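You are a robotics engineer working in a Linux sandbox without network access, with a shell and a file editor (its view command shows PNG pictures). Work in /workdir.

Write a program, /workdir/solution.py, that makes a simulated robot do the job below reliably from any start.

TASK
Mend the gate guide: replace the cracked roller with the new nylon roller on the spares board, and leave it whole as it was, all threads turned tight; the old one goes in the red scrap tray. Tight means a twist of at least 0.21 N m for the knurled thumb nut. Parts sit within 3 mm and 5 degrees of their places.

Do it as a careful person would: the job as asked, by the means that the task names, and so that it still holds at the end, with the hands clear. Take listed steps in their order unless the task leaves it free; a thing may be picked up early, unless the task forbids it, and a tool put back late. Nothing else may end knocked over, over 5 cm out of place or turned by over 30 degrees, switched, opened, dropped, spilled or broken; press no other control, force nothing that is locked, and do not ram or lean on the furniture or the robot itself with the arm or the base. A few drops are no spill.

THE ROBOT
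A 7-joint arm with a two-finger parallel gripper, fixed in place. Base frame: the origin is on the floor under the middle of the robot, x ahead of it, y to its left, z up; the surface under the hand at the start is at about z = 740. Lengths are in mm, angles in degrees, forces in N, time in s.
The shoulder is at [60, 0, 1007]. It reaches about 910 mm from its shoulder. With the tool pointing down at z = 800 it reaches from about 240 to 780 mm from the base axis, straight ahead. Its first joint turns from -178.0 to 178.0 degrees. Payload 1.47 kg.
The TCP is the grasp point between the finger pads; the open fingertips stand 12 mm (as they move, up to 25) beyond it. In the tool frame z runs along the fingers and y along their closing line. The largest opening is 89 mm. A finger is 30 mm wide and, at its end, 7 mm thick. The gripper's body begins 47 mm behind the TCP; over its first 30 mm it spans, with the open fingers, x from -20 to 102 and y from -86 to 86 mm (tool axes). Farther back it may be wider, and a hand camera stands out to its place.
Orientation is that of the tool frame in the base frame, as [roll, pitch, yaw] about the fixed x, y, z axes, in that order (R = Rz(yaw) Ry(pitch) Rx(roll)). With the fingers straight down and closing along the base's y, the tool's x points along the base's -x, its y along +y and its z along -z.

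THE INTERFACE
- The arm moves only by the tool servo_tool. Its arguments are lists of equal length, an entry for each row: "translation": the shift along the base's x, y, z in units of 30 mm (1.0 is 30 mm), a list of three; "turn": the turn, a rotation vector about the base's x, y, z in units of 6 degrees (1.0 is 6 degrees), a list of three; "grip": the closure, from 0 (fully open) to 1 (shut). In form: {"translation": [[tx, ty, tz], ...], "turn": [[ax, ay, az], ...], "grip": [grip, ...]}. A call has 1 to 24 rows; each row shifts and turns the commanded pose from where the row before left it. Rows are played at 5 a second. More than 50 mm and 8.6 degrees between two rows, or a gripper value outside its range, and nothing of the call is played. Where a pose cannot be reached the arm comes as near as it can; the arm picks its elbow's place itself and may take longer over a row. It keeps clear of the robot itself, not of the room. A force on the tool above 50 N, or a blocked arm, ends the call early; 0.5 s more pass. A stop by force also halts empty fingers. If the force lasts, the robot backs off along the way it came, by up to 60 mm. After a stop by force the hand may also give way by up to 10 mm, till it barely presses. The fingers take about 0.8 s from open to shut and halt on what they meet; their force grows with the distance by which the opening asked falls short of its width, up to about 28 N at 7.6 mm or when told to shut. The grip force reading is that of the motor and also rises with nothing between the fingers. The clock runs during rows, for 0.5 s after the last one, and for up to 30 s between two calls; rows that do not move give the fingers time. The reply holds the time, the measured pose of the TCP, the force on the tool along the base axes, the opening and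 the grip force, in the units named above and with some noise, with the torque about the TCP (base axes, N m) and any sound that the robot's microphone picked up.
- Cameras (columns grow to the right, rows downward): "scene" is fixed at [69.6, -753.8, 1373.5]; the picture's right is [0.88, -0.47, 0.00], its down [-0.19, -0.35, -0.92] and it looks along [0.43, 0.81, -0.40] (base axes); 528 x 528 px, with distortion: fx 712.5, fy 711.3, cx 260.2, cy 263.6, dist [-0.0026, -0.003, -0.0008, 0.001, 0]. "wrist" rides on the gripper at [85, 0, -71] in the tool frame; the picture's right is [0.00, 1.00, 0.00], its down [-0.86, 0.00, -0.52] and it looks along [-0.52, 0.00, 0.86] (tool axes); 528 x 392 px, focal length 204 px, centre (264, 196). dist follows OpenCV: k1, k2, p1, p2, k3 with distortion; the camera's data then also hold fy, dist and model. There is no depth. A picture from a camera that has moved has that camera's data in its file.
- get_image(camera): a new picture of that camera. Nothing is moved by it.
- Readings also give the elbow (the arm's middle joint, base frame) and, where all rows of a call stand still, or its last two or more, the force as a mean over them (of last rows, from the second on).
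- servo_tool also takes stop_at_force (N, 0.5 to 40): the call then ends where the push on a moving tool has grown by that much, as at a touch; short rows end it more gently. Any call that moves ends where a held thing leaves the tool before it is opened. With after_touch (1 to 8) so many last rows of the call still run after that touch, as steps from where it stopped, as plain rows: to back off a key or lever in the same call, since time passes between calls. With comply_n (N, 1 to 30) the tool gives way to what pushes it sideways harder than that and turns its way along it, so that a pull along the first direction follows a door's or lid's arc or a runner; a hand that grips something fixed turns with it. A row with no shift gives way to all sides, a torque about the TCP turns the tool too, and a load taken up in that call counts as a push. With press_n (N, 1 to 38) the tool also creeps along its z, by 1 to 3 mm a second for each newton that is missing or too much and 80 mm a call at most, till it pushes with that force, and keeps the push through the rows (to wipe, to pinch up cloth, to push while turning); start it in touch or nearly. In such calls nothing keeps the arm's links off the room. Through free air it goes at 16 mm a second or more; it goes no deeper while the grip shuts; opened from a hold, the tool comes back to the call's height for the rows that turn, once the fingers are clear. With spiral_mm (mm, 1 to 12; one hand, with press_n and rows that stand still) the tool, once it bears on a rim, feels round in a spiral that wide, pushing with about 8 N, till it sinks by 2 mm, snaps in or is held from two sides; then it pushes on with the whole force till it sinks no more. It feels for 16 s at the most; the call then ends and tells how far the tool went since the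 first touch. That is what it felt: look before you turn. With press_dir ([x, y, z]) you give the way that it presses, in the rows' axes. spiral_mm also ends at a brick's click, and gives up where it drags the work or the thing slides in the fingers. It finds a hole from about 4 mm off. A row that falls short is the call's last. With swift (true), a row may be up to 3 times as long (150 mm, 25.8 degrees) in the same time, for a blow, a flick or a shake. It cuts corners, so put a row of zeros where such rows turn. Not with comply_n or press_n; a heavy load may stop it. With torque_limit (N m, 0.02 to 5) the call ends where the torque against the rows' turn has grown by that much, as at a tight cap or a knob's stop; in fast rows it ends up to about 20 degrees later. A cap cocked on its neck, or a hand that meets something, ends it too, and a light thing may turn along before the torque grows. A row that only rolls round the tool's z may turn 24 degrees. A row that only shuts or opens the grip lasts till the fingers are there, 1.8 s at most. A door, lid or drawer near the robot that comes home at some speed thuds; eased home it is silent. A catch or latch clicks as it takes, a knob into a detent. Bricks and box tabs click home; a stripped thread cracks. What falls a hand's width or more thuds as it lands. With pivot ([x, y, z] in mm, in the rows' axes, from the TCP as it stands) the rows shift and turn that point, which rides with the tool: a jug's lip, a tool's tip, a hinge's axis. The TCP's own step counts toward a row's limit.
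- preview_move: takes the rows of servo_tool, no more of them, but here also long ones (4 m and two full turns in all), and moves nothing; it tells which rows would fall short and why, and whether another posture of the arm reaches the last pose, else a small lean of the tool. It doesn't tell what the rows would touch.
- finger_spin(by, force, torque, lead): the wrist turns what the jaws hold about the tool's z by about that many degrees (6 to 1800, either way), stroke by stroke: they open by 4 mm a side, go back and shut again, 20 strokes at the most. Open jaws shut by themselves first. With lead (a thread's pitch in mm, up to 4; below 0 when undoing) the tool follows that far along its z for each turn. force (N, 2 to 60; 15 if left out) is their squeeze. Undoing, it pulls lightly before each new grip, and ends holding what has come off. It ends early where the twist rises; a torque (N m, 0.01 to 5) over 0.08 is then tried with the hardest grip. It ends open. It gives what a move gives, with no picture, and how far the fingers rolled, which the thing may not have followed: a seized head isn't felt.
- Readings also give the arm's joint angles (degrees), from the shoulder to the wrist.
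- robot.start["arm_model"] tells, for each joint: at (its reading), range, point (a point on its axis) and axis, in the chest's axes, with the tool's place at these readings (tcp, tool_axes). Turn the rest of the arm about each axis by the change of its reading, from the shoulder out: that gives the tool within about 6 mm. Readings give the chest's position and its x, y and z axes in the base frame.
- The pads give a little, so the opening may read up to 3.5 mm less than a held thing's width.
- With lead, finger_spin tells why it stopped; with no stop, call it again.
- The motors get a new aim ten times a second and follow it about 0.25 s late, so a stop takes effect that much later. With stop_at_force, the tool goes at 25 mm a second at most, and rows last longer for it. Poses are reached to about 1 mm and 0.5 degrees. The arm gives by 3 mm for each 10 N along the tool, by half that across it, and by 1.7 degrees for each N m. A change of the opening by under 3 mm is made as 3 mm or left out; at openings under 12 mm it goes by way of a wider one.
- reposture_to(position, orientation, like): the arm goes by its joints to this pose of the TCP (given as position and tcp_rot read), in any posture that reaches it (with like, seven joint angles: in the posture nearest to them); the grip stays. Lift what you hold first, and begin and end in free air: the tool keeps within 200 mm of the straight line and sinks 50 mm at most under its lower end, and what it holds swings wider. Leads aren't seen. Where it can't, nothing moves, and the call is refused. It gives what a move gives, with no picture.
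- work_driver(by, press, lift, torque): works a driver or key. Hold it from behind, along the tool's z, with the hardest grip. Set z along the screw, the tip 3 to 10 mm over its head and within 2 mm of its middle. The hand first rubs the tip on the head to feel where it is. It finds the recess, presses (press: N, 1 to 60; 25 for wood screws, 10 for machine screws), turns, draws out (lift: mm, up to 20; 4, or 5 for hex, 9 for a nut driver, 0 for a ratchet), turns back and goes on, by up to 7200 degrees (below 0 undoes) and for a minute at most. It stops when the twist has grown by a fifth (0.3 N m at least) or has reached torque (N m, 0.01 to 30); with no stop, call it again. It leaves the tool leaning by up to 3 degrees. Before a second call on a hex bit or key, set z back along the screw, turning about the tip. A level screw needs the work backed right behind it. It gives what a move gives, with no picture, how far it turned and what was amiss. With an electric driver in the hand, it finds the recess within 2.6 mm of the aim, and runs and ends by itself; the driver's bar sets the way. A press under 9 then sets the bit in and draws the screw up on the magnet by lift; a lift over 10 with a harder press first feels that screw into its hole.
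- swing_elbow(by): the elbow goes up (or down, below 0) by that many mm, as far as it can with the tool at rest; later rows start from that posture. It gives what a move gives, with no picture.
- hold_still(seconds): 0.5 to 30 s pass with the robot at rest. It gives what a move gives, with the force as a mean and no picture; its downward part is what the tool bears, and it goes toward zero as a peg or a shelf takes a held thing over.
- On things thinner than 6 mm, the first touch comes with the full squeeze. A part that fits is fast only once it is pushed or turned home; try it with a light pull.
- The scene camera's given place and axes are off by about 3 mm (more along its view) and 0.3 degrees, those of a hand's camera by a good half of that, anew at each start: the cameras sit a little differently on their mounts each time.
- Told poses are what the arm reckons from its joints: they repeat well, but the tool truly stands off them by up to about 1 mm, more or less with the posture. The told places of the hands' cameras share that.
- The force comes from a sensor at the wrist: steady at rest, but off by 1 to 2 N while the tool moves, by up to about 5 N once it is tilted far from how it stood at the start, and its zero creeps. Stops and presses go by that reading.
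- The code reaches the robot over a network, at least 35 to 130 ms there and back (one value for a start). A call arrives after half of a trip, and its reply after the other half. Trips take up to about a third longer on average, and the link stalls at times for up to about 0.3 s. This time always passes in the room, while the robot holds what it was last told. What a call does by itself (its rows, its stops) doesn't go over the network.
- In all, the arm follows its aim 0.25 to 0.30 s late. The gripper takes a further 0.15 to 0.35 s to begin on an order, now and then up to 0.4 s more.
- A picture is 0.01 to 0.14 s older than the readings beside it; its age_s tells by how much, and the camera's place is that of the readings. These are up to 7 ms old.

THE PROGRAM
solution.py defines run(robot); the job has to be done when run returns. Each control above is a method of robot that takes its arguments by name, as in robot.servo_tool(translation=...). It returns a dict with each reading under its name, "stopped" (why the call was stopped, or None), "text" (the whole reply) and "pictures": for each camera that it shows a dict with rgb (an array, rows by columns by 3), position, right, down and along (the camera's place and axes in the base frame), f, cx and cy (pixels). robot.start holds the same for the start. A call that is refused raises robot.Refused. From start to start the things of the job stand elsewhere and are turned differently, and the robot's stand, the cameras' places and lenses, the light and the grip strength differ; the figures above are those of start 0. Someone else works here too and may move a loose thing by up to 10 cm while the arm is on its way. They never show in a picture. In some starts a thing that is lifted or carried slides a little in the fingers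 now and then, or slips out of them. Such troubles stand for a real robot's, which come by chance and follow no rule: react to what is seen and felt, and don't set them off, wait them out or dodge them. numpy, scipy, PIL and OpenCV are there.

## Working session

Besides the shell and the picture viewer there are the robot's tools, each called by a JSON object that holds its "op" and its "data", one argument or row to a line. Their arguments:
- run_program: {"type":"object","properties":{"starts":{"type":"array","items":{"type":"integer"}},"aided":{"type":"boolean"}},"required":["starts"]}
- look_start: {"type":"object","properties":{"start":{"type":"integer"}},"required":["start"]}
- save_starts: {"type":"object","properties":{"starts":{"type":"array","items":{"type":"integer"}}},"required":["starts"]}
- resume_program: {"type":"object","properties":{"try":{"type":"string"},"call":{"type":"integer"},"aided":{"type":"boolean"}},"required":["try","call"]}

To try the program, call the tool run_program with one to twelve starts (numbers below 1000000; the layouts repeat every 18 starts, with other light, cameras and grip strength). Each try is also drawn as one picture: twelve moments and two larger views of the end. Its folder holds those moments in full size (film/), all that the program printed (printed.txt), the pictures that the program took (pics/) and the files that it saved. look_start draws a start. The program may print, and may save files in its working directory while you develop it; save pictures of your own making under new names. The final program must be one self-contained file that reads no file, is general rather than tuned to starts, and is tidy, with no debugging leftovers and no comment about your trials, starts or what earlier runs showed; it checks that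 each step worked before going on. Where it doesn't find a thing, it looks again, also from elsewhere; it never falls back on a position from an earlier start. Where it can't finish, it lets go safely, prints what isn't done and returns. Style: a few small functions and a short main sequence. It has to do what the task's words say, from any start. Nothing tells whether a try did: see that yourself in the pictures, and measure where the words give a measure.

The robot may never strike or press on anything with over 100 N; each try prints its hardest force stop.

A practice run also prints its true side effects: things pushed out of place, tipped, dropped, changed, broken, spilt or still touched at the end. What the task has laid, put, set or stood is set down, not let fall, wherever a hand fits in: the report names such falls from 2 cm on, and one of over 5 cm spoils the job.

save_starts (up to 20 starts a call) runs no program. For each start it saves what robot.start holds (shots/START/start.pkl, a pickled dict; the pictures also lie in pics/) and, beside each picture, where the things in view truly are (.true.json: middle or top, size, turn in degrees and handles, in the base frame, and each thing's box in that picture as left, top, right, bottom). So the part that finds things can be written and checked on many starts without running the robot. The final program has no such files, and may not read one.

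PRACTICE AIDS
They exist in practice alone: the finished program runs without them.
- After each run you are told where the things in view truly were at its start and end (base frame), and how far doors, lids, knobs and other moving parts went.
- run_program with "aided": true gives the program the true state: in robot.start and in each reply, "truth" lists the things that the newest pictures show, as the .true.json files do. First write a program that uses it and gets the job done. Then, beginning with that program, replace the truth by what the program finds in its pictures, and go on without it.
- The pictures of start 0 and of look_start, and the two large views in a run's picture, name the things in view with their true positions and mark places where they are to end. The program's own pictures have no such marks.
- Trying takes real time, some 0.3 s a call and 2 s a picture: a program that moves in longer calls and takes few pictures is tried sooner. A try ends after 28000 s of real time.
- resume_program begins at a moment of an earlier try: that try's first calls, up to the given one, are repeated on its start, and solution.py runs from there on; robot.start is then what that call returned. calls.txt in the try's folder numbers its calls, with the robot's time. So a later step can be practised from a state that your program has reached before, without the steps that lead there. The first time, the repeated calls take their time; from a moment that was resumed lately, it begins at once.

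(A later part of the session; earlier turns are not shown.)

{"op": "run_program", "data": {
  "starts": [0,5],
  "aided": true
}}

```text
start 0: the program ran to its end; ended at 1468 s after 569 calls; force stops 0; side effects: none; picture: runs/008_start0/film.png
truly, at the start (base frame, mm): gate guide base middle [610.0, 250.0, 789.0], turned -60.0 degrees; nylon roller middle [587.0, 289.0, 786.0], turned -60.0 degrees; roller spacer middle [587.0, 289.0, 812.0], turned -60.0 degrees; nylon roller middle [633.0, 547.0, 775.0], turned -29.0 degrees; roller spacer middle [632.0, 211.0, 812.0], turned -60.0 degrees; guide bridge middle [610.0, 250.0, 823.0], turned -60.0 degrees; knurled thumb nut middle [587.0, 289.0, 835.0], turned -60.0 degrees; knurled thumb nut middle [632.0, 211.0, 835.0], turned -60.0 degrees; cracked roller middle [632.0, 211.0, 786.0], turned -60.0 degrees; guide scrap top [664.0, 22.0, 744.0], turned -82.0 degrees; red scrap tray middle [664.0, 22.0, 757.0], turned -82.0 degrees
truly, at the end (base frame, mm): gate guide base middle [606.0, 248.0, 789.0], turned -60.0 degrees; nylon roller middle [584.0, 286.0, 786.0], turned -60.0 degrees; roller spacer middle [584.0, 286.0, 812.0], turned -60.0 degrees; nylon roller middle [629.0, 209.0, 786.0], turned -34.0 degrees; roller spacer middle [629.0, 208.0, 812.0], turned -74.0 degrees; guide bridge middle [607.0, 247.0, 823.0], turned 120.0 degrees; knurled thumb nut middle [584.0, 286.0, 835.0], turned -87.0 degrees; knurled thumb nut middle [629.0, 209.0, 835.0], turned 43.0 degrees; cracked roller middle [665.0, 21.0, 764.0], turned -60.0 degrees; guide scrap top [664.0, 22.0, 744.0], turned -82.0 degrees; red scrap tray middle [664.0, 22.0, 757.0], turned -82.0 degrees
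754 put on the spacer: it has moved
783 put on the spacer: the fingers don't hold it
1468 The gate guide is mended.

start 5: the program ran to its end; ended at 1573 s after 670 calls; force stops 0; side effects: none; picture: runs/008_start5/film.png
truly, at the start (base frame, mm): gate guide base middle [190.0, -486.0, 789.0], turned -116.0 degrees; nylon roller middle [210.0, -446.0, 786.0], turned -116.0 degrees; roller spacer middle [210.0, -446.0, 812.0], turned -116.0 degrees; nylon roller middle [330.0, -583.0, 760.0], turned -148.0 degrees; roller spacer middle [170.0, -526.0, 812.0], turned -116.0 degrees; guide bridge middle [190.0, -486.0, 823.0], turned -116.0 degrees; knurled thumb nut middle [210.0, -446.0, 835.0], turned -116.0 degrees; knurled thumb nut middle [170.0, -526.0, 835.0], turned -116.0 degrees; cracked roller middle [170.0, -526.0, 786.0], turned -116.0 degrees; guide scrap top [-14.0, -527.0, 744.0], turned 171.0 degrees; spares board middle [492.0, -525.0, 747.0], turned 175.0 degrees
truly, at the end (base frame, mm): gate guide base middle [189.0, -485.0, 789.0], turned -115.0 degrees; nylon roller middle [208.0, -444.0, 786.0], turned -115.0 degrees; roller spacer middle [208.0, -444.0, 812.0], turned -115.0 degrees; nylon roller middle [171.0, -526.0, 786.0], turned -147.0 degrees; roller spacer middle [268.0, -341.0, 746.0], turned -59.0 degrees; guide bridge middle [61.0, -359.0, 744.0], turned -90.0 degrees; knurled thumb nut middle [206.0, -311.0, 748.0], turned -148.0 degrees; knurled thumb nut middle [141.0, -342.0, 748.0], turned 54.0 degrees; cracked roller middle [-15.0, -529.0, 764.0], turned -115.0 degrees; guide scrap top [-14.0, -527.0, 744.0], turned 171.0 degrees; red scrap tray middle [-14.0, -527.0, 757.0], turned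 171.0 degrees
855 put on the new roller: it has moved
897 put on the new roller: it doesn't show on its seat
1117 put on the new roller: it isn't to be seen
1341 put on the new roller: it isn't to be seen
1567 put on the new roller: it isn't to be seen
1573 Not done: put on the new roller; put on the spacer; put on the bridge; put on the thumb nut; put on the thumb nut
```

```bash
cd /workdir; grep -v '     #\|      hyp\|   pic' runs/008_start0/log.txt | cut -c1-210
```

```text
   0.0 > survey 
   7.2 < patches guide = ([609.04 252.15 746.   120.     0.  ] [ 793.04 -487.85  746.      0.      0.  ] [973.04 284.15 746.   156.     0.  ] [849.04 288.15 746.    90.     0.  ])  cpu 0.1
   7.2     fit grey 3 from [609.04 252.15 746.   -60.     0.  ] by [ 1.2  -7.56  0.   -0.23  0.  ] q 0.64 
  13.1 < find_placard [610.24 244.58 746.   -60.23   0.  ] = [873.24 314.58 872.     0.    27.  ]  cpu 0.0
  33.1     fit grey 4 from [610.24 244.58 746.   -60.23   0.  ] by [-0.63  4.43  0.    0.18  0.  ] q 0.65 [-0.67  0.78 -2.58 -0.05 -0.11  0.04]
  33.1     fit brass 2 from [609.6  249.02 746.   -60.05   0.  ] by [ 0.08  0.13  0.   -0.06  0.  ] q 0.79 
  42.3     fit grey 1 from [609.68 249.15 746.   -60.1    0.  ] by [-0.1   0.1   0.   -0.02  0.  ] q 0.73 
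  42.3 < survey = None cpu 2.6
  42.3 > find_tray 
  46.9 < patches tray = ([673.68  17.15 757.5   96.     0.  ])  cpu 0.2
  46.9     fit red 1 from [673.68  17.15 757.5   96.     0.  ] by [-7.01  0.22  0.    1.77  0.  ] q 0.62 
  46.9     fit red 1 from [673.68  17.15 757.5  186.     0.  ] by [-16.18  -5.27   0.     1.96   0.  ] q 0.63 
  46.9 < find_tray = None cpu 0.5
  46.9 > find  new roller
  49.4 < patches new roller = ([633.68 565.15 765.     0.     0.  ] [ 993.68 -126.85  765.      0.      0.  ] [993.68 -10.85 765.     0.     0.  ] [621.68 537.15 765.     0.     0.  ])  cpu 0.0
  58.0 < patches new roller = ([629.68 545.15 786.     0.     0.  ])  cpu 0.0
  58.0 < find new roller[633.07 546.04 775.04   0.     0.  ] = None TRUTH [633.0, 547.0, 775.0] -29.0 0 cpu 0.8
  58.0 > lay_aside  thumb nut[632.11 210.14 838.   -60.1    0.  ]
  58.0 > unscrew  thumb nut[632.11 210.14 838.   -60.1    0.  ]
  58.0 > rise_of  thumb nut[632.11 210.14 838.   -60.1    0.  ]
  63.9     fit grey 1 from [609.68 249.15 746.   -60.1    0.  ] by [-0.07 -0.08  0.    0.03  0.  ] q 0.73 
  63.9     fit brass 1 from [632.07 210.07 838.   -60.07   0.  ] by [ 0.    0.   -0.34  0.    0.  ] q 0.81 
  63.9     fit brass 1 from [632.07 210.07 842.   -60.07   0.  ] by [ 0.    0.   -4.34  0.    0.  ] q 0.81 
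  63.9     fit brass 1 from [632.07 210.07 846.   -60.07   0.  ] by [ 0.    0.   -8.34  0.    0.  ] q 0.81 
  63.9 < rise_of thumb nut[632.07 210.07 838.   -60.07   0.  ] = -0.34 TRUTH [632.0, 211.0, 835.0] -60.0 0 cpu 0.4
 145.9 > rise_of  thumb nut[632.07 210.07 838.   -60.07   0.  ]
 157.0     fit grey 1 from [609.61 249.07 746.   -60.07   0.  ] by [ 0.02 -0.2   0.   -0.01  0.  ] q 0.73 
 157.0     fit brass 1 from [632.08 209.86 838.   -60.09   0.  ] by [0.   0.   3.07 0.   0.  ] q 0.84 
 157.0     fit brass 1 from [632.08 209.86 842.   -60.09   0.  ] by [ 0.    0.   -0.93  0.    0.  ] q 0.84 
 157.0     fit brass 1 from [632.08 209.86 846.   -60.09   0.  ] by [ 0.    0.   -4.93  0.    0.  ] q 0.84 
 157.0 < rise_of thumb nut[632.08 209.86 838.   -60.09   0.  ] = 3.07 TRUTH [632.0, 211.0, 838.0] -160.0 0 cpu 1.2
 235.1 > rise_of  thumb nut[632.08 209.86 841.07 -60.09   0.  ]
 245.8     fit grey 1 from [609.64 248.87 746.   -60.09   0.  ] by [-0.23 -0.31  0.   -0.09  0.  ] q 0.67 
 245.8     fit brass 1 from [631.79 209.52 838.   -60.17   0.  ] by [0.   0.   6.54 0.   0.  ] q 0.82 
 245.8     fit brass 1 from [631.79 209.52 842.   -60.17   0.  ] by [0.   0.   2.54 0.   0.  ] q 0.82 
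 245.8     fit brass 1 from [631.79 209.52 846.   -60.17   0.  ] by [ 0.    0.   -1.46  0.    0.  ] q 0.82 
 245.8 < rise_of thumb nut[631.79 209.52 838.   -60.17   0.  ] = 6.54 TRUTH [632.0, 211.0, 842.0] 99.0 0 cpu 0.7
 294.4 < unscrew thumb nut[633.   210.6  847.   -60.17   0.  ] = None TRUTH [632.0, 211.0, 847.0] 104.0 0 cpu 2.7
 295.2 < free_spot = [481.68 185.15 772.9  -60.17  -0.  ] cpu 0.0
 295.2 > set_down  [481.68 185.15 772.9  -60.17  -0.  ]
 309.2 < set_down [481.68 185.15 772.9  -60.17  -0.  ] = None  cpu 0.7
 309.2 < lay_aside thumb nut[480.88 185.43 751.   -60.4    0.1 ] = None TRUTH [482.0, 185.0, 748.0] -157.0 0 cpu 3.5
 309.2 > lay_aside  thumb nut[587.02 287.59 838.   -60.17   0.  ]
 309.2 > unscrew  thumb nut[587.02 287.59 838.   -60.17   0.  ]
 309.2 > rise_of  thumb nut[587.02 287.59 838.   -60.17   0.  ]
 314.0     fit grey 1 from [609.41 248.55 746.   -60.17   0.  ] by [-0.08  0.14  0.    0.04  0.  ] q 0.71 
 314.0     fit brass 1 from [586.92 287.72 838.   -60.13   0.  ] by [ 0.    0.   -0.09  0.    0.  ] q 0.90 
 314.0     fit brass 1 from [586.92 287.72 842.   -60.13   0.  ] by [ 0.    0.   -4.09  0.    0.  ] q 0.90 
 314.0     fit brass 1 from [586.92 287.72 846.   -60.13   0.  ] by [ 0.    0.   -8.08  0.    0.  ] q 0.90 
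 314.0 < rise_of thumb nut[586.92 287.72 838.   -60.13   0.  ] = -0.09 TRUTH [587.0, 289.0, 835.0] -60.0 0 cpu 0.3
 397.0 > rise_of  thumb nut[586.92 287.72 838.   -60.13   0.  ]
 408.1     fit grey 1 from [609.32 248.7  746.   -60.13   0.  ] by [-0.56  0.01  0.    0.21  0.  ] q 0.74 
 408.1     fit brass 1 from [586.21 287.65 838.   -59.92   0.  ] by [0.   0.   3.03 0.   0.  ] q 0.92 
 408.1     fit brass 1 from [586.21 287.65 842.   -59.92   0.  ] by [ 0.    0.   -0.97  0.    0.  ] q 0.92 
 408.1     fit brass 1 from [586.21 287.65 846.   -59.92   0.  ] by [ 0.    0.   -4.97  0.    0.  ] q 0.92 
 408.1 < rise_of thumb nut[586.21 287.65 838.   -59.92   0.  ] = 3.03 TRUTH [587.0, 289.0, 838.0] -151.0 0 cpu 0.9
 487.7 > rise_of  thumb nut[586.21 287.65 841.03 -59.92   0.  ]
 499.0     fit grey 1 from [608.77 248.71 746.   -59.92   0.  ] by [ 0.13 -0.26  0.    0.07  0.  ] q 0.74 
 499.0     fit brass 1 from [586.3  287.36 838.   -59.85   0.  ] by [0.   0.   6.87 0.   0.  ] q 0.93 
 499.0     fit brass 1 from [586.3  287.36 842.   -59.85   0.  ] by [0.   0.   2.87 0.   0.  ] q 0.93 
 499.0     fit brass 1 from [586.3  287.36 846.   -59.85   0.  ] by [ 0.    0.   -1.13  0.    0.  ] q 0.93 
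 499.0 < rise_of thumb nut[586.3  287.36 838.   -59.85   0.  ] = 6.87 TRUTH [586.0, 289.0, 842.0] 120.0 0 cpu 1.1
 533.2 < unscrew thumb nut[585.8  287.7  847.   -59.85   0.  ] = None TRUTH [586.0, 288.0, 847.0] -150.0 1 cpu 2.7
 534.0 < free_spot = [433.68 249.15 771.8  -59.85  -0.2 ] cpu 0.6
 534.0 > set_down  [433.68 249.15 771.8  -59.85  -0.2 ]
 549.1 < set_down [433.68 249.15 771.8  -59.85  -0.2 ] = None  cpu 0.8
 549.1 < lay_aside thumb nut[433.5 248.8 751.  -59.9  -0. ] = None TRUTH [433.0, 249.0, 748.0] -66.0 0 cpu 4.1
 549.1 > lay_aside  bridge[608.9  248.45 823.   -59.85   0.  ]
 554.4     fit grey 1 from [608.9  248.45 746.   -59.85   0.  ] by [-0.28  0.05  0.    0.06  0.  ] q 0.73 
 566.0 < free_spot = [497.58  89.06 765.5   41.51  -0.1 ] cpu 0.6
 566.0 > set_down  [497.58  89.06 765.5   41.51  -0.1 ]
 576.4 < set_down [497.58  89.06 765.5   41.51  -0.1 ] = None  cpu 0.4
 576.4 < lay_aside bridge[497.78  89.67 744.    41.8    0.1 ] = None TRUTH [498.0, 89.0, 744.0] 42.0 0 cpu 1.4
 576.4 > lay_aside  spacer[631.27 209.61 812.   -59.79   0.  ]
 582.0     fit grey 1 from [608.63 248.5  746.   -59.79   0.  ] by [ 0.06  0.31  0.   -0.03  0.  ] q 0.74 
 598.1 < free_spot = [433.71 329.11 766.4  -59.82   0.1 ] cpu 1.8
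 598.1 > set_down  [433.71 329.11 766.4  -59.82   0.1 ]
 609.6 < set_down [433.71 329.11 766.4  -59.82   0.1 ] = None  cpu 0.5
 609.6 < lay_aside spacer[434.18 329.24 746.   -59.9    0.  ] = None TRUTH [434.0, 330.0, 746.0] -60.0 0 cpu 2.8
 610.8 > scrap  cracked roller[631.31 209.9  786.   -59.82   0.  ]
 610.8 > find_tray 
 617.9 < patches tray[657.5   11.88 757.5  187.96   0.  ] = ([665.5   19.88 757.5   96.     0.  ]) TRUTH [664.0, 22.0, 757.0] -82.0 0 cpu 0.3
 617.9     fit red 1 from [665.5   19.88 757.5   96.     0.  ] by [0.06 1.06 0.   2.43 0.  ] q 0.81 
 617.9     fit red 1 from [665.5   19.88 757.5  186.     0.  ] by [-0.67  0.88  0.   -9.91  0.  ] q 0.20 
 617.9 < find_tray = None cpu 1.0
 623.1     fit grey 1 from [608.69 248.8  746.   -59.82   0.  ] by [-0.28 -0.09  0.   -0.01  0.  ] q 0.73 
 639.2 > set_down  [665.57  20.91 786.8  -59.7    0.1 ]
 647.5 < set_down [665.57  20.91 786.8  -59.7    0.1 ] = None  cpu 0.3
 647.5 > find_tray 
 652.6 < patches tray[665.56  20.94 757.5   98.43   0.  ] = ([665.56  20.94 757.5   96.     0.  ]) TRUTH [664.0, 22.0, 757.0] -82.0 0 cpu 0.3
 652.6     fit red 1 from [665.56  20.94 757.5   96.     0.  ] by [0.12 0.74 0.   2.06 0.  ] q 0.84 
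 652.6     fit red 1 from [665.56  20.94 757.5  186.     0.  ] by [-0.24 -0.99  0.   -9.33  0.  ] q 0.19 
 652.6 < find_tray = None cpu 0.7
 652.6 > find  cracked roller[665.67  21.16 764.   -59.7    0.1 ]
 659.5 < patches cracked roller = ([665.67  21.16 772.     0.     0.  ])  cpu 0.0
 659.5 < find cracked roller[665.37  20.54 764.1    0.     0.  ] = None TRUTH [665.0, 21.0, 764.0] -60.0 0 cpu 0.6
 659.5 < scrap cracked roller[665.37  20.54 764.1    0.     0.  ] = None TRUTH [665.0, 21.0, 764.0] -60.0 0 cpu 3.3
 659.5 > put_on  new roller[633.07 546.04 775.04   0.     0.  ]
 659.5 > find  new roller[633.07 546.04 775.04   0.     0.  ]
 669.9 < patches new roller = ([633.07 546.04 786.     0.     0.  ] [609.07 526.04 760.     0.     0.  ])  cpu 0.0
 669.9 < find new roller[633.09 545.86 774.66   0.     0.  ] = None TRUTH [633.0, 547.0, 775.0] -29.0 0 cpu 1.1
 669.9 < plan_grasp new roller[633.09 545.86 774.66   0.     0.  ] = ([634.61 547.38 800.33  45.16  21.  ] 60 0.00) TRUTH [633.0, 547.0, 775.0] -29.0 0 cpu 0.0
 669.9 > pick_up  new roller[633.09 545.86 774.66   0.     0.  ]
 673.3     fit white 1 from [633.09 545.86 774.66   0.     0.  ] by [-0.03  0.52  0.    0.    0.  ] q 0.84 
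 681.0 < pick_up new roller[633.06 546.38 774.66   0.     0.  ] = None TRUTH [634.0, 546.0, 775.0] -29.0 0 cpu 0.2
 681.0 < free_spot = [499.16 378.42 785.44  40.75  21.1 ] cpu 2.1
 681.0 > set_down  [499.16 378.42 785.44  40.75  21.1 ]
 692.5 < set_down [499.16 378.42 785.44  40.75  21.1 ] = None  cpu 0.3
 692.5 > find  new roller[498.38 378.1  759.99  40.29  -0.2 ]
 699.0 < patches new roller = ([498.38 378.1  772.     0.     0.  ] [338.38 462.1  805.     0.     0.  ] [574.38 218.1  760.     0.     0.  ])  cpu 0.0
 699.0 < find new roller[498.34 377.57 760.     0.     0.  ] = None TRUTH [499.0, 378.0, 760.0] -34.0 0 cpu 0.7
 699.0 < plan_grasp new roller[498.34 377.57 760.     0.     0.  ] = ([498.34 377.57 781.89 -59.84   0.  ] 60 0.00) TRUTH [499.0, 378.0, 760.0] -34.0 0 cpu 0.0
 704.4     fit grey 1 from [608.41 248.72 746.   -59.84   0.  ] by [ 0.03 -0.04  0.    0.04  0.  ] q 0.72 
 704.4 > pick_up  new roller[498.34 377.57 760.     0.     0.  ]
 708.7     fit white 1 from [498.34 377.57 760.     0.     0.  ] by [ 0.12 -0.4   0.    0.    0.  ] q 0.87 
 714.5 < pick_up new roller[498.46 377.17 760.     0.     0.  ] = None TRUTH [497.0, 378.0, 760.0] -34.0 0 cpu 0.3
 714.5 > slide_on  new roller[498.46 377.17 760.     0.     0.  ]
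 730.7 < slide_on new roller[631.18 209.84 786.   -59.9   -0.1 ] = None TRUTH [631.0, 210.0, 786.0] -34.0 0 cpu 0.3
 731.9 > rise_of  new roller[631.18 209.84 786.   -59.9   -0.1 ]
 736.0     fit grey 1 from [608.44 248.67 746.   -59.79   0.  ] by [ 0.09 -0.22  0.    0.01  0.  ] q 0.74 
 736.0     fit white 1 from [631.17 209.56 786.   -59.79   0.  ] by [0.   0.   0.17 0.   0.  ] q 0.90 
 736.0     fit white 1 from [631.17 209.56 790.   -59.79   0.  ] by [ 0.    0.   -3.83  0.    0.  ] q 0.90 
 736.0     fit white 1 from [631.17 209.56 794.   -59.79   0.  ] by [ 0.    0.   -7.83  0.    0.  ] q 0.90 
 736.0 < rise_of new roller[631.17 209.56 786.   -59.79   0.  ] = 0.17 TRUTH [631.0, 210.0, 786.0] -34.0 0 cpu 0.2
 736.0 < put_on new roller[631.17 209.56 786.   -59.79   0.  ] = None TRUTH [631.0, 210.0, 786.0] -34.0 0 cpu 5.6
 736.0 > put_on  spacer[434.18 329.24 746.   -59.9    0.  ]
 736.0 > find  spacer[434.18 329.24 746.   -59.9    0.  ]
 744.3 < patches spacer = ([438.18 329.24 746.     0.     0.  ])  cpu 0.0
 744.3 < find spacer[434.41 329.14 744.99   0.     0.  ] = None TRUTH [434.0, 330.0, 746.0] -60.0 0 cpu 0.8
 744.3 < plan_grasp spacer[434.41 329.14 744.99   0.     0.  ] = ([434.41 329.14 765.41 -59.79   0.  ] 44 0.00) TRUTH [434.0, 330.0, 746.0] -60.0 0 cpu 0.0
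 749.6     fit grey 1 from [608.53 248.45 746.   -59.79   0.  ] by [-0.47 -0.31  0.    0.01  0.  ] q 0.74 
 749.6 > pick_up  spacer[434.41 329.14 744.99   0.     0.  ]
 754.0     fit brass 1 from [434.41 329.14 744.99   0.     0.  ] by [0. 0. 0. 0. 0.] q 0.00 
 754.0 PRINT put on the spacer: it has moved
 755.5 > put_on  spacer[434.41 329.14 744.99   0.     0.  ]
 755.5 > find  spacer[434.41 329.14 744.99   0.     0.  ]
 763.5 < patches spacer = ([482.41 297.14 746.     0.     0.  ])  cpu 0.0
 763.5 < find spacer[482.12 296.51 746.43   0.     0.  ] = None TRUTH [482.0, 297.0, 746.0] -61.0 0 cpu 0.7
 763.5 < plan_grasp spacer[482.12 296.51 746.43   0.     0.  ] = ([482.12 296.51 766.85 -59.78   0.  ] 44 0.00) TRUTH [482.0, 297.0, 746.0] -61.0 0 cpu 0.0
 768.7     fit grey 1 from [608.06 248.14 746.   -59.78   0.  ] by [ 0.47  0.27  0.   -0.02  0.  ] q 0.72 
 768.7 > pick_up  spacer[482.12 296.51 746.43   0.     0.  ]
 772.5     fit brass 1 from [482.12 296.51 746.43   0.     0.  ] by [ 0.2  -0.62  0.    0.    0.  ] q 0.90 
 779.7 < pick_up spacer[482.32 295.89 746.43   0.     0.  ] = None TRUTH [482.0, 297.0, 746.0] -61.0 0 cpu 0.2
 779.7 > slide_on  spacer[482.32 295.89 746.43   0.     0.  ]
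 783.0 PRINT put on the spacer: the fingers don't hold it
 784.2 > put_on  spacer[535.72 265.17 822.53 -59.9   -0.1 ]
 784.2 > find  spacer[535.72 265.17 822.53 -59.9   -0.1 ]
 793.0 < patches spacer = ([519.72 277.17 746.     0.     0.  ])  cpu 0.0
 793.0 < find spacer[516.51 276.17 747.25   0.     0.  ] = None TRUTH [516.0, 276.0, 746.0] -85.0 0 cpu 0.6
 793.0 < plan_grasp spacer[516.51 276.17 747.25   0.     0.  ] = ([516.51 276.18 771.8   30.2   28.  ] 44 0.00) TRUTH [516.0, 276.0, 746.0] -85.0 0 cpu 1.2
 793.0 > pick_up  spacer[516.51 276.17 747.25   0.     0.  ]
 797.7     fit brass 1 from [516.51 276.17 747.25   0.     0.  ] by [ 0.24 -1.    0.    0.    0.  ] q 0.87 
 805.0 < pick_up spacer[516.75 275.17 747.25   0.     0.  ] = None TRUTH [517.0, 275.0, 746.0] -85.0 0 cpu 0.1
 805.0 < free_spot = [434.16 329.57 770.95  41.37  27.9 ] cpu 0.9
 805.0 > set_down  [434.16 329.57 770.95  41.37  27.9 ]
 814.0 < set_down [434.16 329.57 770.95  41.37  27.9 ] = None  cpu 0.2
 814.0 > find  spacer[434.62 329.37 746.    41.6    0.  ]
 821.2 < patches spacer = ([438.62 325.37 746.     0.     0.  ])  cpu 0.0
 821.2 < find spacer[434.29 328.09 744.87   0.     0.  ] = None TRUTH [434.0, 329.0, 746.0] -74.0 0 cpu 0.5
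 821.2 < plan_grasp spacer[434.29 328.09 744.87   0.     0.  ] = ([434.29 328.09 765.29 -59.8    0.  ] 44 0.00) TRUTH [434.0, 329.0, 746.0] -74.0 0 cpu 0.0
 826.4     fit grey 1 from [608.53 248.41 746.   -59.8    0.  ] by [0.05 0.26 0.   0.01 0.  ] q 0.74 
 826.4 > pick_up  spacer[434.29 328.09 744.87   0.     0.  ]
 830.8     fit brass 1 from [434.29 328.09 744.87   0.     0.  ] by [-0.51  0.54  0.    0.    0.  ] q 0.88 
 838.1 < pick_up spacer[433.78 328.63 744.87   0.     0.  ] = None TRUTH [434.0, 329.0, 746.0] -74.0 0 cpu 0.3
 838.1 > slide_on  spacer[433.78 328.63 744.87   0.     0.  ]
 851.3 < slide_on spacer[631.28 210.1  810.97 -59.9    0.1 ] = None TRUTH [631.0, 210.0, 812.0] -74.0 0 cpu 0.3
 852.5 > rise_of  spacer[631.28 210.1  810.97 -59.9    0.1 ]
 856.9     fit grey 1 from [608.59 248.67 746.   -59.79   0.  ] by [ 0.11 -0.32  0.   -0.11  0.  ] q 0.72 
 856.9     fit brass 1 from [631.26 209.42 812.   -59.91   0.  ] by [ 0.    0.   -0.27  0.    0.  ] q 0.83 
 856.9     fit brass 1 from [631.26 209.42 816.   -59.91   0.  ] by [ 0.    0.   -4.27  0.    0.  ] q 0.83 
 856.9     fit brass 1 from [631.26 209.42 820.   -59.91   0.  ] by [ 0.    0.   -8.27  0.    0.  ] q 0.83 
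 856.9 < rise_of spacer[631.26 209.42 812.   -59.91   0.  ] = -0.27 TRUTH [631.0, 210.0, 812.0] -74.0 0 cpu 0.2
 856.9 < put_on spacer[631.26 209.42 812.   -59.91   0.  ] = None TRUTH [631.0, 210.0, 812.0] -74.0 0 cpu 4.7
 856.9 > put_on  bridge[497.78  89.67 744.    41.8    0.1 ]
 856.9 > find  bridge[497.78  89.67 744.    41.8    0.1 ]
 865.0 < patches bridge = ([493.78  85.67 744.    42.     0.  ] [545.78 129.67 744.    42.     0.  ] [441.78  41.67 744.    42.     0.  ])  cpu 0.1
 865.0 < find bridge[497.31  88.32 743.78  41.78   0.  ] = None TRUTH [498.0, 89.0, 744.0] 42.0 0 cpu 0.6
 865.0 < plan_grasp bridge[497.31  88.32 743.78  41.78   0.  ] = ([ 497.31   88.32  765.83 -138.22    0.  ] 52 -0.00) TRUTH [498.0, 89.0, 744.0] 42.0 0 cpu 0.0
 869.5     fit grey 1 from [608.7  248.35 746.   -59.91   0.  ] by [-0.03  0.03  0.    0.06  0.  ] q 0.74 
 869.5 > pick_up  bridge[497.31  88.32 743.78  41.78   0.  ]
 874.0     fit grey 1 from [497.31  88.32 743.78  41.78   0.  ] by [-0.08 -0.12  0.   -0.07  0.  ] q 0.93 
 881.7 < pick_up bridge[497.22  88.2  743.78  41.71   0.  ] = None TRUTH [498.0, 88.0, 744.0] 42.0 0 cpu 0.3
 881.7 > slide_on  bridge[497.22  88.2  743.78  41.71   0.  ]
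 893.5 < slide_on bridge[609.3  248.02 822.98 -60.1    0.1 ] = None TRUTH [609.0, 249.0, 823.0] 120.0 1 cpu 0.2
 894.7 > rise_of  bridge[609.3  248.02 822.98 -60.1    0.1 ]
 898.2     fit grey 1 from [608.66 248.38 746.   -59.84   0.  ] by [-0.29  0.2   0.    0.07  0.  ] q 0.72 
 898.2     fit grey 1 from [608.37 248.58 823.   -59.77   0.  ] by [ 0.   0.  -0.7  0.   0. ] q 0.87 
 898.2     fit grey 1 from [608.37 248.58 827.   -59.77   0.  ] by [ 0.    0.   -4.78  0.    0.  ] q 0.87 
 898.2     fit grey 1 from [608.37 248.58 831.   -59.77   0.  ] by [ 0.    0.   -8.78  0.    0.  ] q 0.87 
 898.2 < rise_of bridge[608.37 248.58 823.   -59.77   0.  ] = -0.78 TRUTH [609.0, 249.0, 823.0] 120.0 0 cpu 0.1
 898.2 < put_on bridge[608.37 248.58 823.   -59.77   0.  ] = None TRUTH [609.0, 249.0, 823.0] 120.0 0 cpu 1.6
 898.2 > put_on  thumb nut[480.88 185.43 751.   -60.4    0.1 ]
 898.2 > find  thumb nut[480.88 185.43 751.   -60.4    0.1 ]
 905.9 < patches thumb nut = ([484.88 185.43 751.     0.     0.  ])  cpu 0.0
 905.9 < find thumb nut[482.06 184.42 752.11   0.   180.  ] = None TRUTH [482.0, 185.0, 748.0] -157.0 0 cpu 1.0
 905.9 < plan_grasp thumb nut[482.06 184.42 752.11   0.   180.  ] = ([481.95 184.45 777.94 -14.77 -28.  ] 50 180.00) TRUTH [482.0, 185.0, 748.0] -157.0 0 cpu 0.1
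 905.9 > pick_up  thumb nut[482.06 184.42 752.11   0.   180.  ]
 910.5     fit brass 1 from [482.06 184.42 752.11   0.   180.  ] by [ 2.69 -1.1   0.    0.    0.  ] q 0.65 
 915.6 < pick_up thumb nut[484.76 183.32 752.11   0.   180.  ] = None TRUTH [482.0, 184.0, 748.0] -157.0 0 cpu 0.2
 915.6 < free_spot = [478.88 159.72 754.59  83.71  62.  ] cpu 0.1
 915.6 > set_down  [478.88 159.72 754.59  83.71  62.  ]
 926.8 < set_down [478.88 159.72 754.59  83.71  62.  ] = None  cpu 0.4
 926.8 > find  thumb nut[481.21 185.33 755.05  83.69  90.  ]
 935.2 < patches thumb nut = ([477.21 181.33 751.     0.     0.  ])  cpu 0.0
 935.2 < find thumb nut[476.52 181.91 757.15 267.92  90.  ] = None TRUTH [476.0, 186.0, 755.0] -5.0 90 cpu 1.1
 935.2 < plan_grasp thumb nut[476.52 181.91 757.15 267.92  90.  ] = ([476.24 174.09 772.97 -92.08 -28.  ] 50 90.00) TRUTH [476.0, 186.0, 755.0] -5.0 90 cpu 0.0
 935.2 > pick_up  thumb nut[476.52 181.91 757.15 267.92  90.  ]
 941.5     fit brass 1 from [476.52 181.91 757.15 267.92  90.  ] by [-0.6  -2.58  0.    0.    0.  ] q 0.76 
 949.6 < pick_up thumb nut[475.92 179.34 757.15 267.92  90.  ] = None TRUTH [477.0, 187.0, 755.0] -5.0 90 cpu 0.4
 949.6 < free_spot = [472.18 172.21 758.74  53.71  61.8 ] cpu 0.0
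 949.6 > set_down  [472.18 172.21 758.74  53.71  61.8 ]
 962.0 < set_down [472.18 172.21 758.74  53.71  61.8 ] = None  cpu 0.5
 962.0 > find  thumb nut[481.58 185.3  751.08  53.89  -0.3 ]
 969.9 < patches thumb nut = ([485.58 185.3  751.     0.     0.  ])  cpu 0.0
 969.9 < find thumb nut[483.79 186.58 753.54   0.   180.  ] = None TRUTH [484.0, 187.0, 748.0] 102.0 0 cpu 1.0
 969.9    preview would fall short: row 11, 12 (row 11: joint 6, 7 at its end (1 is at the shoulder); short by 3.0 mm and 2.0 degrees; another posture of the arm reaches the last pose)
 969.9 < plan_grasp thumb nut[483.79 186.58 753.54   0.   180.  ] = ([483.76 186.46 779.36  75.23 -28.  ] 50 180.00) TRUTH [484.0, 187.0, 748.0] 102.0 0 cpu 0.1
 969.9 > pick_up  thumb nut[483.79 186.58 753.54   0.   180.  ]
 974.7     fit brass 1 from [483.79 186.58 753.54   0.   180.  ] by [1.05 4.12 0.   0.   0.  ] q 0.63 
 981.3 < pick_up thumb nut[484.83 190.7  753.54   0.   180.  ] = None TRUTH [484.0, 187.0, 748.0] 103.0 0 cpu 0.3
 981.3 < free_spot = [478.87 159.64 754.37  83.71  62.  ] cpu 0.1
 981.3 > set_down  [478.87 159.64 754.37  83.71  62.  ]
 991.5 < set_down [478.87 159.64 754.37  83.71  62.  ] = None  cpu 0.3
 991.5 > find  thumb nut[481.78 185.12 755.    84.    90.  ]
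1000.0 < patches thumb nut = ([489.78 205.12 751.     0.     0.  ])  cpu 0.0
1000.0 < find thumb nut[487.11 203.51 752.05   0.     0.  ] = None TRUTH [487.0, 204.0, 748.0] 110.0 0 cpu 1.4
1000.0    preview would fall short: row 8, 9, 10, 11, 12 (row 8: joint 6, 7 at its end (1 is at the shoulder); short by 9.0 mm and 7.0 degrees; another posture of the arm reaches the last pose)
1000.0    preview would fall short: row 9, 10, 11, 12 (row 9: joint 6, 7 at its end (1 is at the shoulder); short by 6.0 mm and 4.0 degrees; another posture of the arm reaches the last pose)
1000.0    preview would fall short: row 7, 8, 9, 10, 11, 12 (row 7: joint 6, 7 at its end (1 is at the shoulder); short by 9.0 mm and 8.0 degrees; another posture of the arm reaches the last pose)
1000.0    preview would fall short: row 11, 12 (row 11: joint 7 at its end (1 is at the shoulder); short by 6.0 mm and 3.0 degrees; another posture of the arm reaches the last pose)
1000.0    preview would fall short: row 6, 7, 8, 9, 10, 11, 12 (row 6: joint 6, 7 at its end (1 is at the shoulder); short by 9.0 mm and 9.0 degrees; another posture of the arm reaches the last pose)
1000.0 < plan_grasp thumb nut[487.11 203.51 752.05   0.     0.  ] = ([487.11 203.51 769.72 -14.77   0.  ] 50 0.00) TRUTH [487.0, 204.0, 748.0] 110.0 0 cpu 0.1
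1012.6     fit grey 1 from [608.37 248.58 746.   -59.77   0.  ] by [-0.13 -0.07  0.    0.09  0.  ] q 0.70 
1012.6 > pick_up  thumb nut[487.11 203.51 752.05   0.     0.  ]
1016.7     fit brass 1 from [487.11 203.51 752.05   0.     0.  ] by [-1.21  0.28  0.    0.    0.  ] q 0.76 
1023.8 < pick_up thumb nut[485.9  203.79 752.05   0.     0.  ] = None TRUTH [486.0, 203.0, 748.0] 109.0 0 cpu 0.3
1023.8 > slide_on  thumb nut[485.9  203.79 752.05   0.     0.  ]
1033.9 < slide_on thumb nut[631.18 210.7  846.55 -59.8   -0.1 ] = None TRUTH [631.0, 210.0, 842.0] 64.0 0 cpu 0.3
1033.9 > tighten  thumb nut[631.18 210.7  846.55 -59.8   -0.1 ]
1100.8 > rise_of  thumb nut[631.18 210.7  846.55 -59.8   -0.1 ]
1106.7     fit grey 1 from [608.24 248.51 746.   -59.68   0.  ] by [ 0.12 -0.09  0.   -0.15  0.  ] q 0.73 
1106.7     fit brass 1 from [630.97 209.51 838.   -59.83   0.  ] by [0.   0.   3.58 0.   0.  ] q 0.83 
1106.7     fit brass 1 from [630.97 209.51 842.   -59.83   0.  ] by [ 0.    0.   -0.42  0.    0.  ] q 0.83 
1106.7     fit brass 1 from [630.97 209.51 846.   -59.83   0.  ] by [ 0.    0.   -4.42  0.    0.  ] q 0.83 
1106.7 < rise_of thumb nut[630.97 209.51 838.   -59.83   0.  ] = 3.58 TRUTH [631.0, 210.0, 839.0] 143.0 0 cpu 0.5
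1183.1 > rise_of  thumb nut[630.97 209.51 841.58 -59.83   0.  ]
1189.0     fit grey 1 from [608.35 248.42 746.   -59.83   0.  ] by [-0.28 -0.53  0.   -0.35  0.  ] q 0.75 
1189.0     fit brass 1 from [630.45 208.85 838.   -60.18   0.  ] by [0.   0.   0.45 0.   0.  ] q 0.87 
1189.0     fit brass 1 from [630.45 208.85 842.   -60.18   0.  ] by [ 0.    0.   -3.55  0.    0.  ] q 0.87 
1189.0     fit brass 1 from [630.45 208.85 846.   -60.18   0.  ] by [ 0.    0.   -7.55  0.    0.  ] q 0.87 
1189.0 < rise_of thumb nut[630.45 208.85 838.   -60.18   0.  ] = 0.45 TRUTH [631.0, 210.0, 836.0] -137.0 0 cpu 0.4
1228.9 > rise_of  thumb nut[630.45 208.85 838.45 -60.18   0.  ]
1233.2     fit grey 1 from [608.07 247.89 746.   -60.18   0.  ] by [-0.36 -0.48  0.   -0.26  0.  ] q 0.70 
1233.2     fit brass 1 from [629.9  208.26 838.   -60.44   0.  ] by [ 0.    0.   -0.64  0.    0.  ] q 0.81 
1233.2     fit brass 1 from [629.9  208.26 842.   -60.44   0.  ] by [ 0.    0.   -4.64  0.    0.  ] q 0.81 
1233.2     fit brass 1 from [629.9  208.26 846.   -60.44   0.  ] by [ 0.    0.   -8.64  0.    0.  ] q 0.81 
1233.2 < rise_of thumb nut[629.9  208.26 838.   -60.44   0.  ] = -0.64 TRUTH [630.0, 209.0, 835.0] 42.0 0 cpu 0.2
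1233.2 < tighten thumb nut[629.9  208.26 838.   -60.44   0.  ] = None TRUTH [630.0, 209.0, 835.0] 42.0 0 cpu 1.5
1233.2 < put_on thumb nut[629.9  208.26 838.   -60.44   0.  ] = None TRUTH [630.0, 209.0, 835.0] 42.0 0 cpu 9.7
1233.2 > put_on  thumb nut[433.5 248.8 751.  -59.9  -0. ]
1233.2 > find  thumb nut[433.5 248.8 751.  -59.9  -0. ]
1241.1 < patches thumb nut = ([437.5 248.8 751.    0.    0. ])  cpu 0.0
1241.1 < find thumb nut[433.18 248.52 750.14   0.     0.  ] = None TRUTH [433.0, 249.0, 748.0] -66.0 0 cpu 1.5
1241.1 < plan_grasp thumb nut[433.18 248.52 750.14   0.     0.  ] = ([433.18 248.52 767.81 -60.44   0.  ] 50 0.00) TRUTH [433.0, 249.0, 748.0] -66.0 0 cpu 0.0
1246.8     fit grey 1 from [607.71 247.41 746.   -60.44   0.  ] by [0.05 0.12 0.   0.1  0.  ] q 0.69 
1246.8 > pick_up  thumb nut[433.18 248.52 750.14   0.     0.  ]
1251.2     fit brass 1 from [433.18 248.52 750.14   0.     0.  ] by [-0.92  0.47  0.    0.    0.  ] q 0.83 
1258.5 < pick_up thumb nut[432.26 248.99 750.14   0.     0.  ] = None TRUTH [432.0, 249.0, 748.0] -66.0 0 cpu 0.4
1258.5 > slide_on  thumb nut[432.26 248.99 750.14   0.     0.  ]
1267.5 < slide_on thumb nut[585.55 286.84 844.34 -60.3   -0.  ] = None TRUTH [585.0, 287.0, 842.0] -67.0 0 cpu 0.2
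1267.5 > tighten  thumb nut[585.55 286.84 844.34 -60.3   -0.  ]
1334.5 > rise_of  thumb nut[585.55 286.84 844.34 -60.3   -0.  ]
1340.2     fit grey 1 from [607.75 247.52 746.   -60.35   0.  ] by [-0.46 -0.63  0.    0.08  0.  ] q 0.76 
1340.2     fit brass 1 from [584.97 285.97 838.   -60.27   0.  ] by [0.   0.   3.85 0.   0.  ] q 0.90 
1340.2     fit brass 1 from [584.97 285.97 842.   -60.27   0.  ] by [ 0.    0.   -0.14  0.    0.  ] q 0.90 
1340.2     fit brass 1 from [584.97 285.97 846.   -60.27   0.  ] by [ 0.    0.   -4.14  0.    0.  ] q 0.90 
1340.2 < rise_of thumb nut[584.97 285.97 838.   -60.27   0.  ] = 3.86 TRUTH [585.0, 287.0, 839.0] 21.0 0 cpu 0.5
1417.3 > rise_of  thumb nut[584.97 285.97 841.86 -60.27   0.  ]
1423.1     fit grey 1 from [607.29 246.89 746.   -60.27   0.  ] by [-0.8  -0.27  0.    0.36  0.  ] q 0.74 
1423.1     fit brass 1 from [583.93 285.56 838.   -59.91   0.  ] by [0.   0.   0.58 0.   0.  ] q 0.79 
1423.1     fit brass 1 from [583.93 285.56 842.   -59.91   0.  ] by [ 0.    0.   -3.42  0.    0.  ] q 0.79 
1423.1     fit brass 1 from [583.93 285.56 846.   -59.91   0.  ] by [ 0.    0.   -7.43  0.    0.  ] q 0.79 
1423.1 < rise_of thumb nut[583.93 285.56 838.   -59.91   0.  ] = 0.58 TRUTH [585.0, 287.0, 836.0] 110.0 0 cpu 0.6
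1459.9 > rise_of  thumb nut[583.93 285.56 838.58 -59.91   0.  ]
1464.4     fit grey 1 from [606.49 246.62 746.   -59.91   0.  ] by [-0.26 -0.16  0.    0.25  0.  ] q 0.73 
1464.4     fit brass 1 from [583.49 285.3  838.   -59.66   0.  ] by [ 0.    0.   -0.36  0.    0.  ] q 0.90 
1464.4     fit brass 1 from [583.49 285.3  842.   -59.66   0.  ] by [ 0.    0.   -4.36  0.    0.  ] q 0.90 
1464.4     fit brass 1 from [583.49 285.3  846.   -59.66   0.  ] by [ 0.    0.   -8.33  0.    0.  ] q 0.90 
1464.4 < rise_of thumb nut[583.49 285.3  838.   -59.66   0.  ] = -0.33 TRUTH [584.0, 286.0, 835.0] -87.0 0 cpu 0.3
1464.4 < tighten thumb nut[583.49 285.3  838.   -59.66   0.  ] = None TRUTH [584.0, 286.0, 835.0] -87.0 0 cpu 1.7
1464.4 < put_on thumb nut[583.49 285.3  838.   -59.66   0.  ] = None TRUTH [584.0, 286.0, 835.0] -87.0 0 cpu 4.2
1467.8 PRINT The gate guide is mended.
```

```bash
cd /workdir && awk '$1>770 && $1<935' runs/008_start5/log.txt | grep -v '     #' | cut -c1-210
```

```text
 778.8 < free_spot = [ 268.33 -343.66  766.9   -58.77    0.2 ] cpu 0.8
 778.8 > set_down  [ 268.33 -343.66  766.9   -58.77    0.2 ]
 788.7 < set_down [ 268.33 -343.66  766.9   -58.77    0.2 ] = None  cpu 0.3
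 788.7 < lay_aside spacer[ 268.8  -343.74  746.    -58.8     0.  ] = None TRUTH [268.0, -341.0, 746.0] -59.0 0 cpu 1.4
 790.2 > scrap  cracked roller[ 169.12 -527.5   786.   -114.82    0.  ]
 790.2 > find_tray 
 796.6    pic 22 overview call 202
 796.6 < patches tray[ -14.51 -530.23  757.5   171.07    0.  ] = ([ -14.51 -530.23  757.5   174.      0.  ]) TRUTH [-14.0, -527.0, 757.0] 171.0 0 cpu 0.2
 796.6     fit red 1 from [ -14.51 -530.23  757.5   174.      0.  ] by [-1.82  0.14  0.   -3.    0.  ] q 0.83 
 796.6     fit red 1 from [ -14.51 -530.23  757.5   264.      0.  ] by [-1.87  0.26  0.    9.31  0.  ] q 0.20 
 796.6 < find_tray = None cpu 0.6
 801.2    pic 23 look_at_guide call 205
 801.2     fit grey 1 from [ 188.01 -486.66  746.   -114.82    0.  ] by [-0.17  0.21  0.    0.09  0.  ] q 0.74 
 817.3 > set_down  [ -16.53 -530.52  785.9  -115.     -0.2 ]
 825.6 < set_down [ -16.53 -530.52  785.9  -115.     -0.2 ] = None  cpu 0.2
 825.6 > find_tray 
 830.7    pic 24 overview call 222
 830.7 < patches tray[ -16.33 -530.09  757.5   171.      0.  ] = ([ -16.33 -530.09  757.5   174.      0.  ]) TRUTH [-14.0, -527.0, 757.0] 171.0 0 cpu 0.2
 830.7     fit red 1 from [ -16.33 -530.09  757.5   174.      0.  ] by [ 0.41  0.19  0.   -3.07  0.  ] q 0.87 
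 830.7     fit red 1 from [ -16.33 -530.09  757.5   264.      0.  ] by [0.3  0.42 0.   8.97 0.  ] q 0.20 
 830.7 < find_tray = None cpu 0.4
 830.7 > find  cracked roller[ -16.8  -530.07  764.   -115.      0.  ]
 834.4    pic 25 examine call 225
 837.7    pic 26 examine call 228
 837.7 < patches cracked roller = ([ -16.8  -530.07  772.      0.      0.  ])  cpu 0.0
 837.7       hyp [ -17.34 -529.44  763.84    0.      0.  ] q 0.91
 837.7 < find cracked roller[ -17.34 -529.44  763.84    0.      0.  ] = None TRUTH [-15.0, -529.0, 764.0] -115.0 0 cpu 0.5
 837.7 < scrap cracked roller[ -17.34 -529.44  763.84    0.      0.  ] = None TRUTH [-15.0, -529.0, 764.0] -115.0 0 cpu 2.1
 837.7 > put_on  new roller[ 328.03 -584.32  760.2     0.      0.  ]
 837.7 > find  new roller[ 328.03 -584.32  760.2     0.      0.  ]
 842.9    pic 27 examine call 231
 846.2    pic 28 examine call 234
 846.2 < patches new roller = ([ 328.03 -584.32  772.      0.      0.  ])  cpu 0.0
 846.2       hyp [ 327.96 -584.3   759.84    0.      0.  ] q 0.90
 846.2 < find new roller[ 327.96 -584.3   759.84    0.      0.  ] = None TRUTH [330.0, -583.0, 760.0] -148.0 0 cpu 0.6
 846.2 < plan_grasp new roller[ 327.96 -584.3   759.84    0.      0.  ] = ([ 327.96 -584.3   781.73 -114.73    0.  ] 60 0.00) TRUTH [330.0, -583.0, 760.0] -148.0 0 cpu 0.0
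 850.6    pic 29 look_at_guide call 238
 850.6     fit grey 1 from [ 187.84 -486.45  746.   -114.73    0.  ] by [ 0.11 -0.25  0.   -0.06  0.  ] q 0.74 
 850.6 > pick_up  new roller[ 327.96 -584.3   759.84    0.      0.  ]
 854.8    pic 30 pick_up call 241
 854.8     fit white 1 from [ 327.96 -584.3   759.84    0.      0.  ] by [0. 0. 0. 0. 0.] q 0.00 
 854.8 PRINT put on the new roller: it has moved
 854.8 > put_on  new roller[ 327.96 -584.3   759.84    0.      0.  ]
 854.8 > find  new roller[ 327.96 -584.3   759.84    0.      0.  ]
 858.5    pic 31 examine call 244
 861.8    pic 32 examine call 247
 861.8 < patches new roller = ([ 327.96 -512.3   772.      0.      0.  ])  cpu 0.0
 861.8       hyp [ 331.5  -511.56  759.82    0.      0.  ] q 0.83
 861.8       hyp [ 330.2  -509.62  754.98  115.75   90.  ] q 0.42
 861.8 < find new roller[ 331.5  -511.56  759.82    0.      0.  ] = None TRUTH [333.0, -510.0, 760.0] -147.0 0 cpu 0.6
 861.8 < plan_grasp new roller[ 331.5  -511.56  759.82    0.      0.  ] = ([ 331.5  -511.56  781.71 -114.79    0.  ] 60 0.00) TRUTH [333.0, -510.0, 760.0] -147.0 0 cpu 0.0
 866.2    pic 33 look_at_guide call 251
 866.2     fit grey 1 from [ 187.95 -486.7   746.   -114.79    0.  ] by [-0.03  0.47  0.    0.2   0.  ] q 0.66 
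 866.2 > pick_up  new roller[ 331.5  -511.56  759.82    0.      0.  ]
 870.2    pic 34 pick_up call 254
 870.2     fit white 1 from [ 331.5  -511.56  759.82    0.      0.  ] by [0.03 0.17 0.   0.   0.  ] q 0.91 
 878.5 < pick_up new roller[ 331.54 -511.39  759.82    0.      0.  ] = None TRUTH [333.0, -509.0, 760.0] -147.0 0 cpu 0.2
 878.5 > slide_on  new roller[ 331.54 -511.39  759.82    0.      0.  ]
 891.4 < slide_on new roller[ 169.36 -527.51  785.92 -114.6    -0.1 ] = None TRUTH [171.0, -526.0, 786.0] -147.0 0 cpu 0.2
 892.9 > rise_of  new roller[ 169.36 -527.51  785.92 -114.6    -0.1 ]
 897.0    pic 35 look_at_guide call 270
 897.0     fit grey 1 from [ 187.93 -486.23  746.   -114.59    0.  ] by [-0.9  -1.73  0.    0.13  0.  ] q 0.65 
 897.0     fit white 1 from [ 168.39 -528.92  786.   -114.47    0.  ] by [0.   0.   4.69 0.   0.  ] q 0.77 
 897.0     fit white 1 from [ 168.39 -528.92  790.   -114.47    0.  ] by [0.   0.   0.69 0.   0.  ] q 0.77 
 897.0     fit white 1 from [ 168.39 -528.92  794.   -114.47    0.  ] by [ 0.    0.   -3.31  0.    0.  ] q 0.77 
 897.0 < rise_of new roller[ 168.39 -528.92  786.   -114.47    0.  ] = 4.69 TRUTH [171.0, -526.0, 786.0] -147.0 0 cpu 0.2
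 897.0 PRINT put on the new roller: it doesn't show on its seat
 897.0 > put_on  new roller[ 168.39 -528.92  786.   -114.47    0.  ]
 897.0 > find  new roller[ 168.39 -528.92  786.   -114.47    0.  ]
 900.4    pic 36 examine call 273
 903.6    pic 37 examine call 276
 903.6 < patches new roller = ([ 160.39 -496.92  760.      0.      0.  ])  cpu 0.0
 903.6       hyp [ 153.73 -491.5   745.01   66.14   90.  ] q 0.40
 907.2    pic 38 overview call 279
 907.2 < patches new roller = ([-244.97 -847.96  765.      0.      0.  ] [ -76.97 -847.96  765.      0.      0.  ] [-212.97 -955.96  765.      0.      0.  ] [-112.97 -931.96  765.      0.      0.  ])  cpu 0.0
 910.5    pic 39 overview call 282
 910.5 < patches new roller = ([ 197.24 -538.8   765.      0.      0.  ] [ 169.24 -526.8   765.      0.      0.  ])  cpu 0.0
 914.6    pic 40 examine call 285
 917.9    pic 41 examine call 288
 917.9 < patches new roller = ([ 149.24 -494.8   760.      0.      0.  ] [ 157.24 -450.8   760.      0.      0.  ])  cpu 0.0
 917.9       hyp [ 154.12 -495.59  753.92   66.09   90.  ] q 0.42
 921.8    pic 42 examine call 291
 925.0    pic 43 examine call 294
 925.0 < patches new roller = ([ 157.24 -498.8   760.      0.      0.  ] [ 161.24 -458.8   760.      0.      0.  ])  cpu 0.0
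 925.0       hyp [ 169.52 -454.86  743.91   65.38   90.  ] q 0.45
 925.0       hyp [ 168.31 -457.32  743.71   65.5    90.  ] q 0.43
 931.6    pic 44 overview call 298
 931.6 < patches new roller = ([ 388.8  -144.65  765.      0.      0.  ] [ 512.8  -136.65  765.      0.      0.  ] [ 124.8  -532.65  765.      0.      0.  ] [544.8    7.35 765.     0.     0.  ])  cpu 0.0
```

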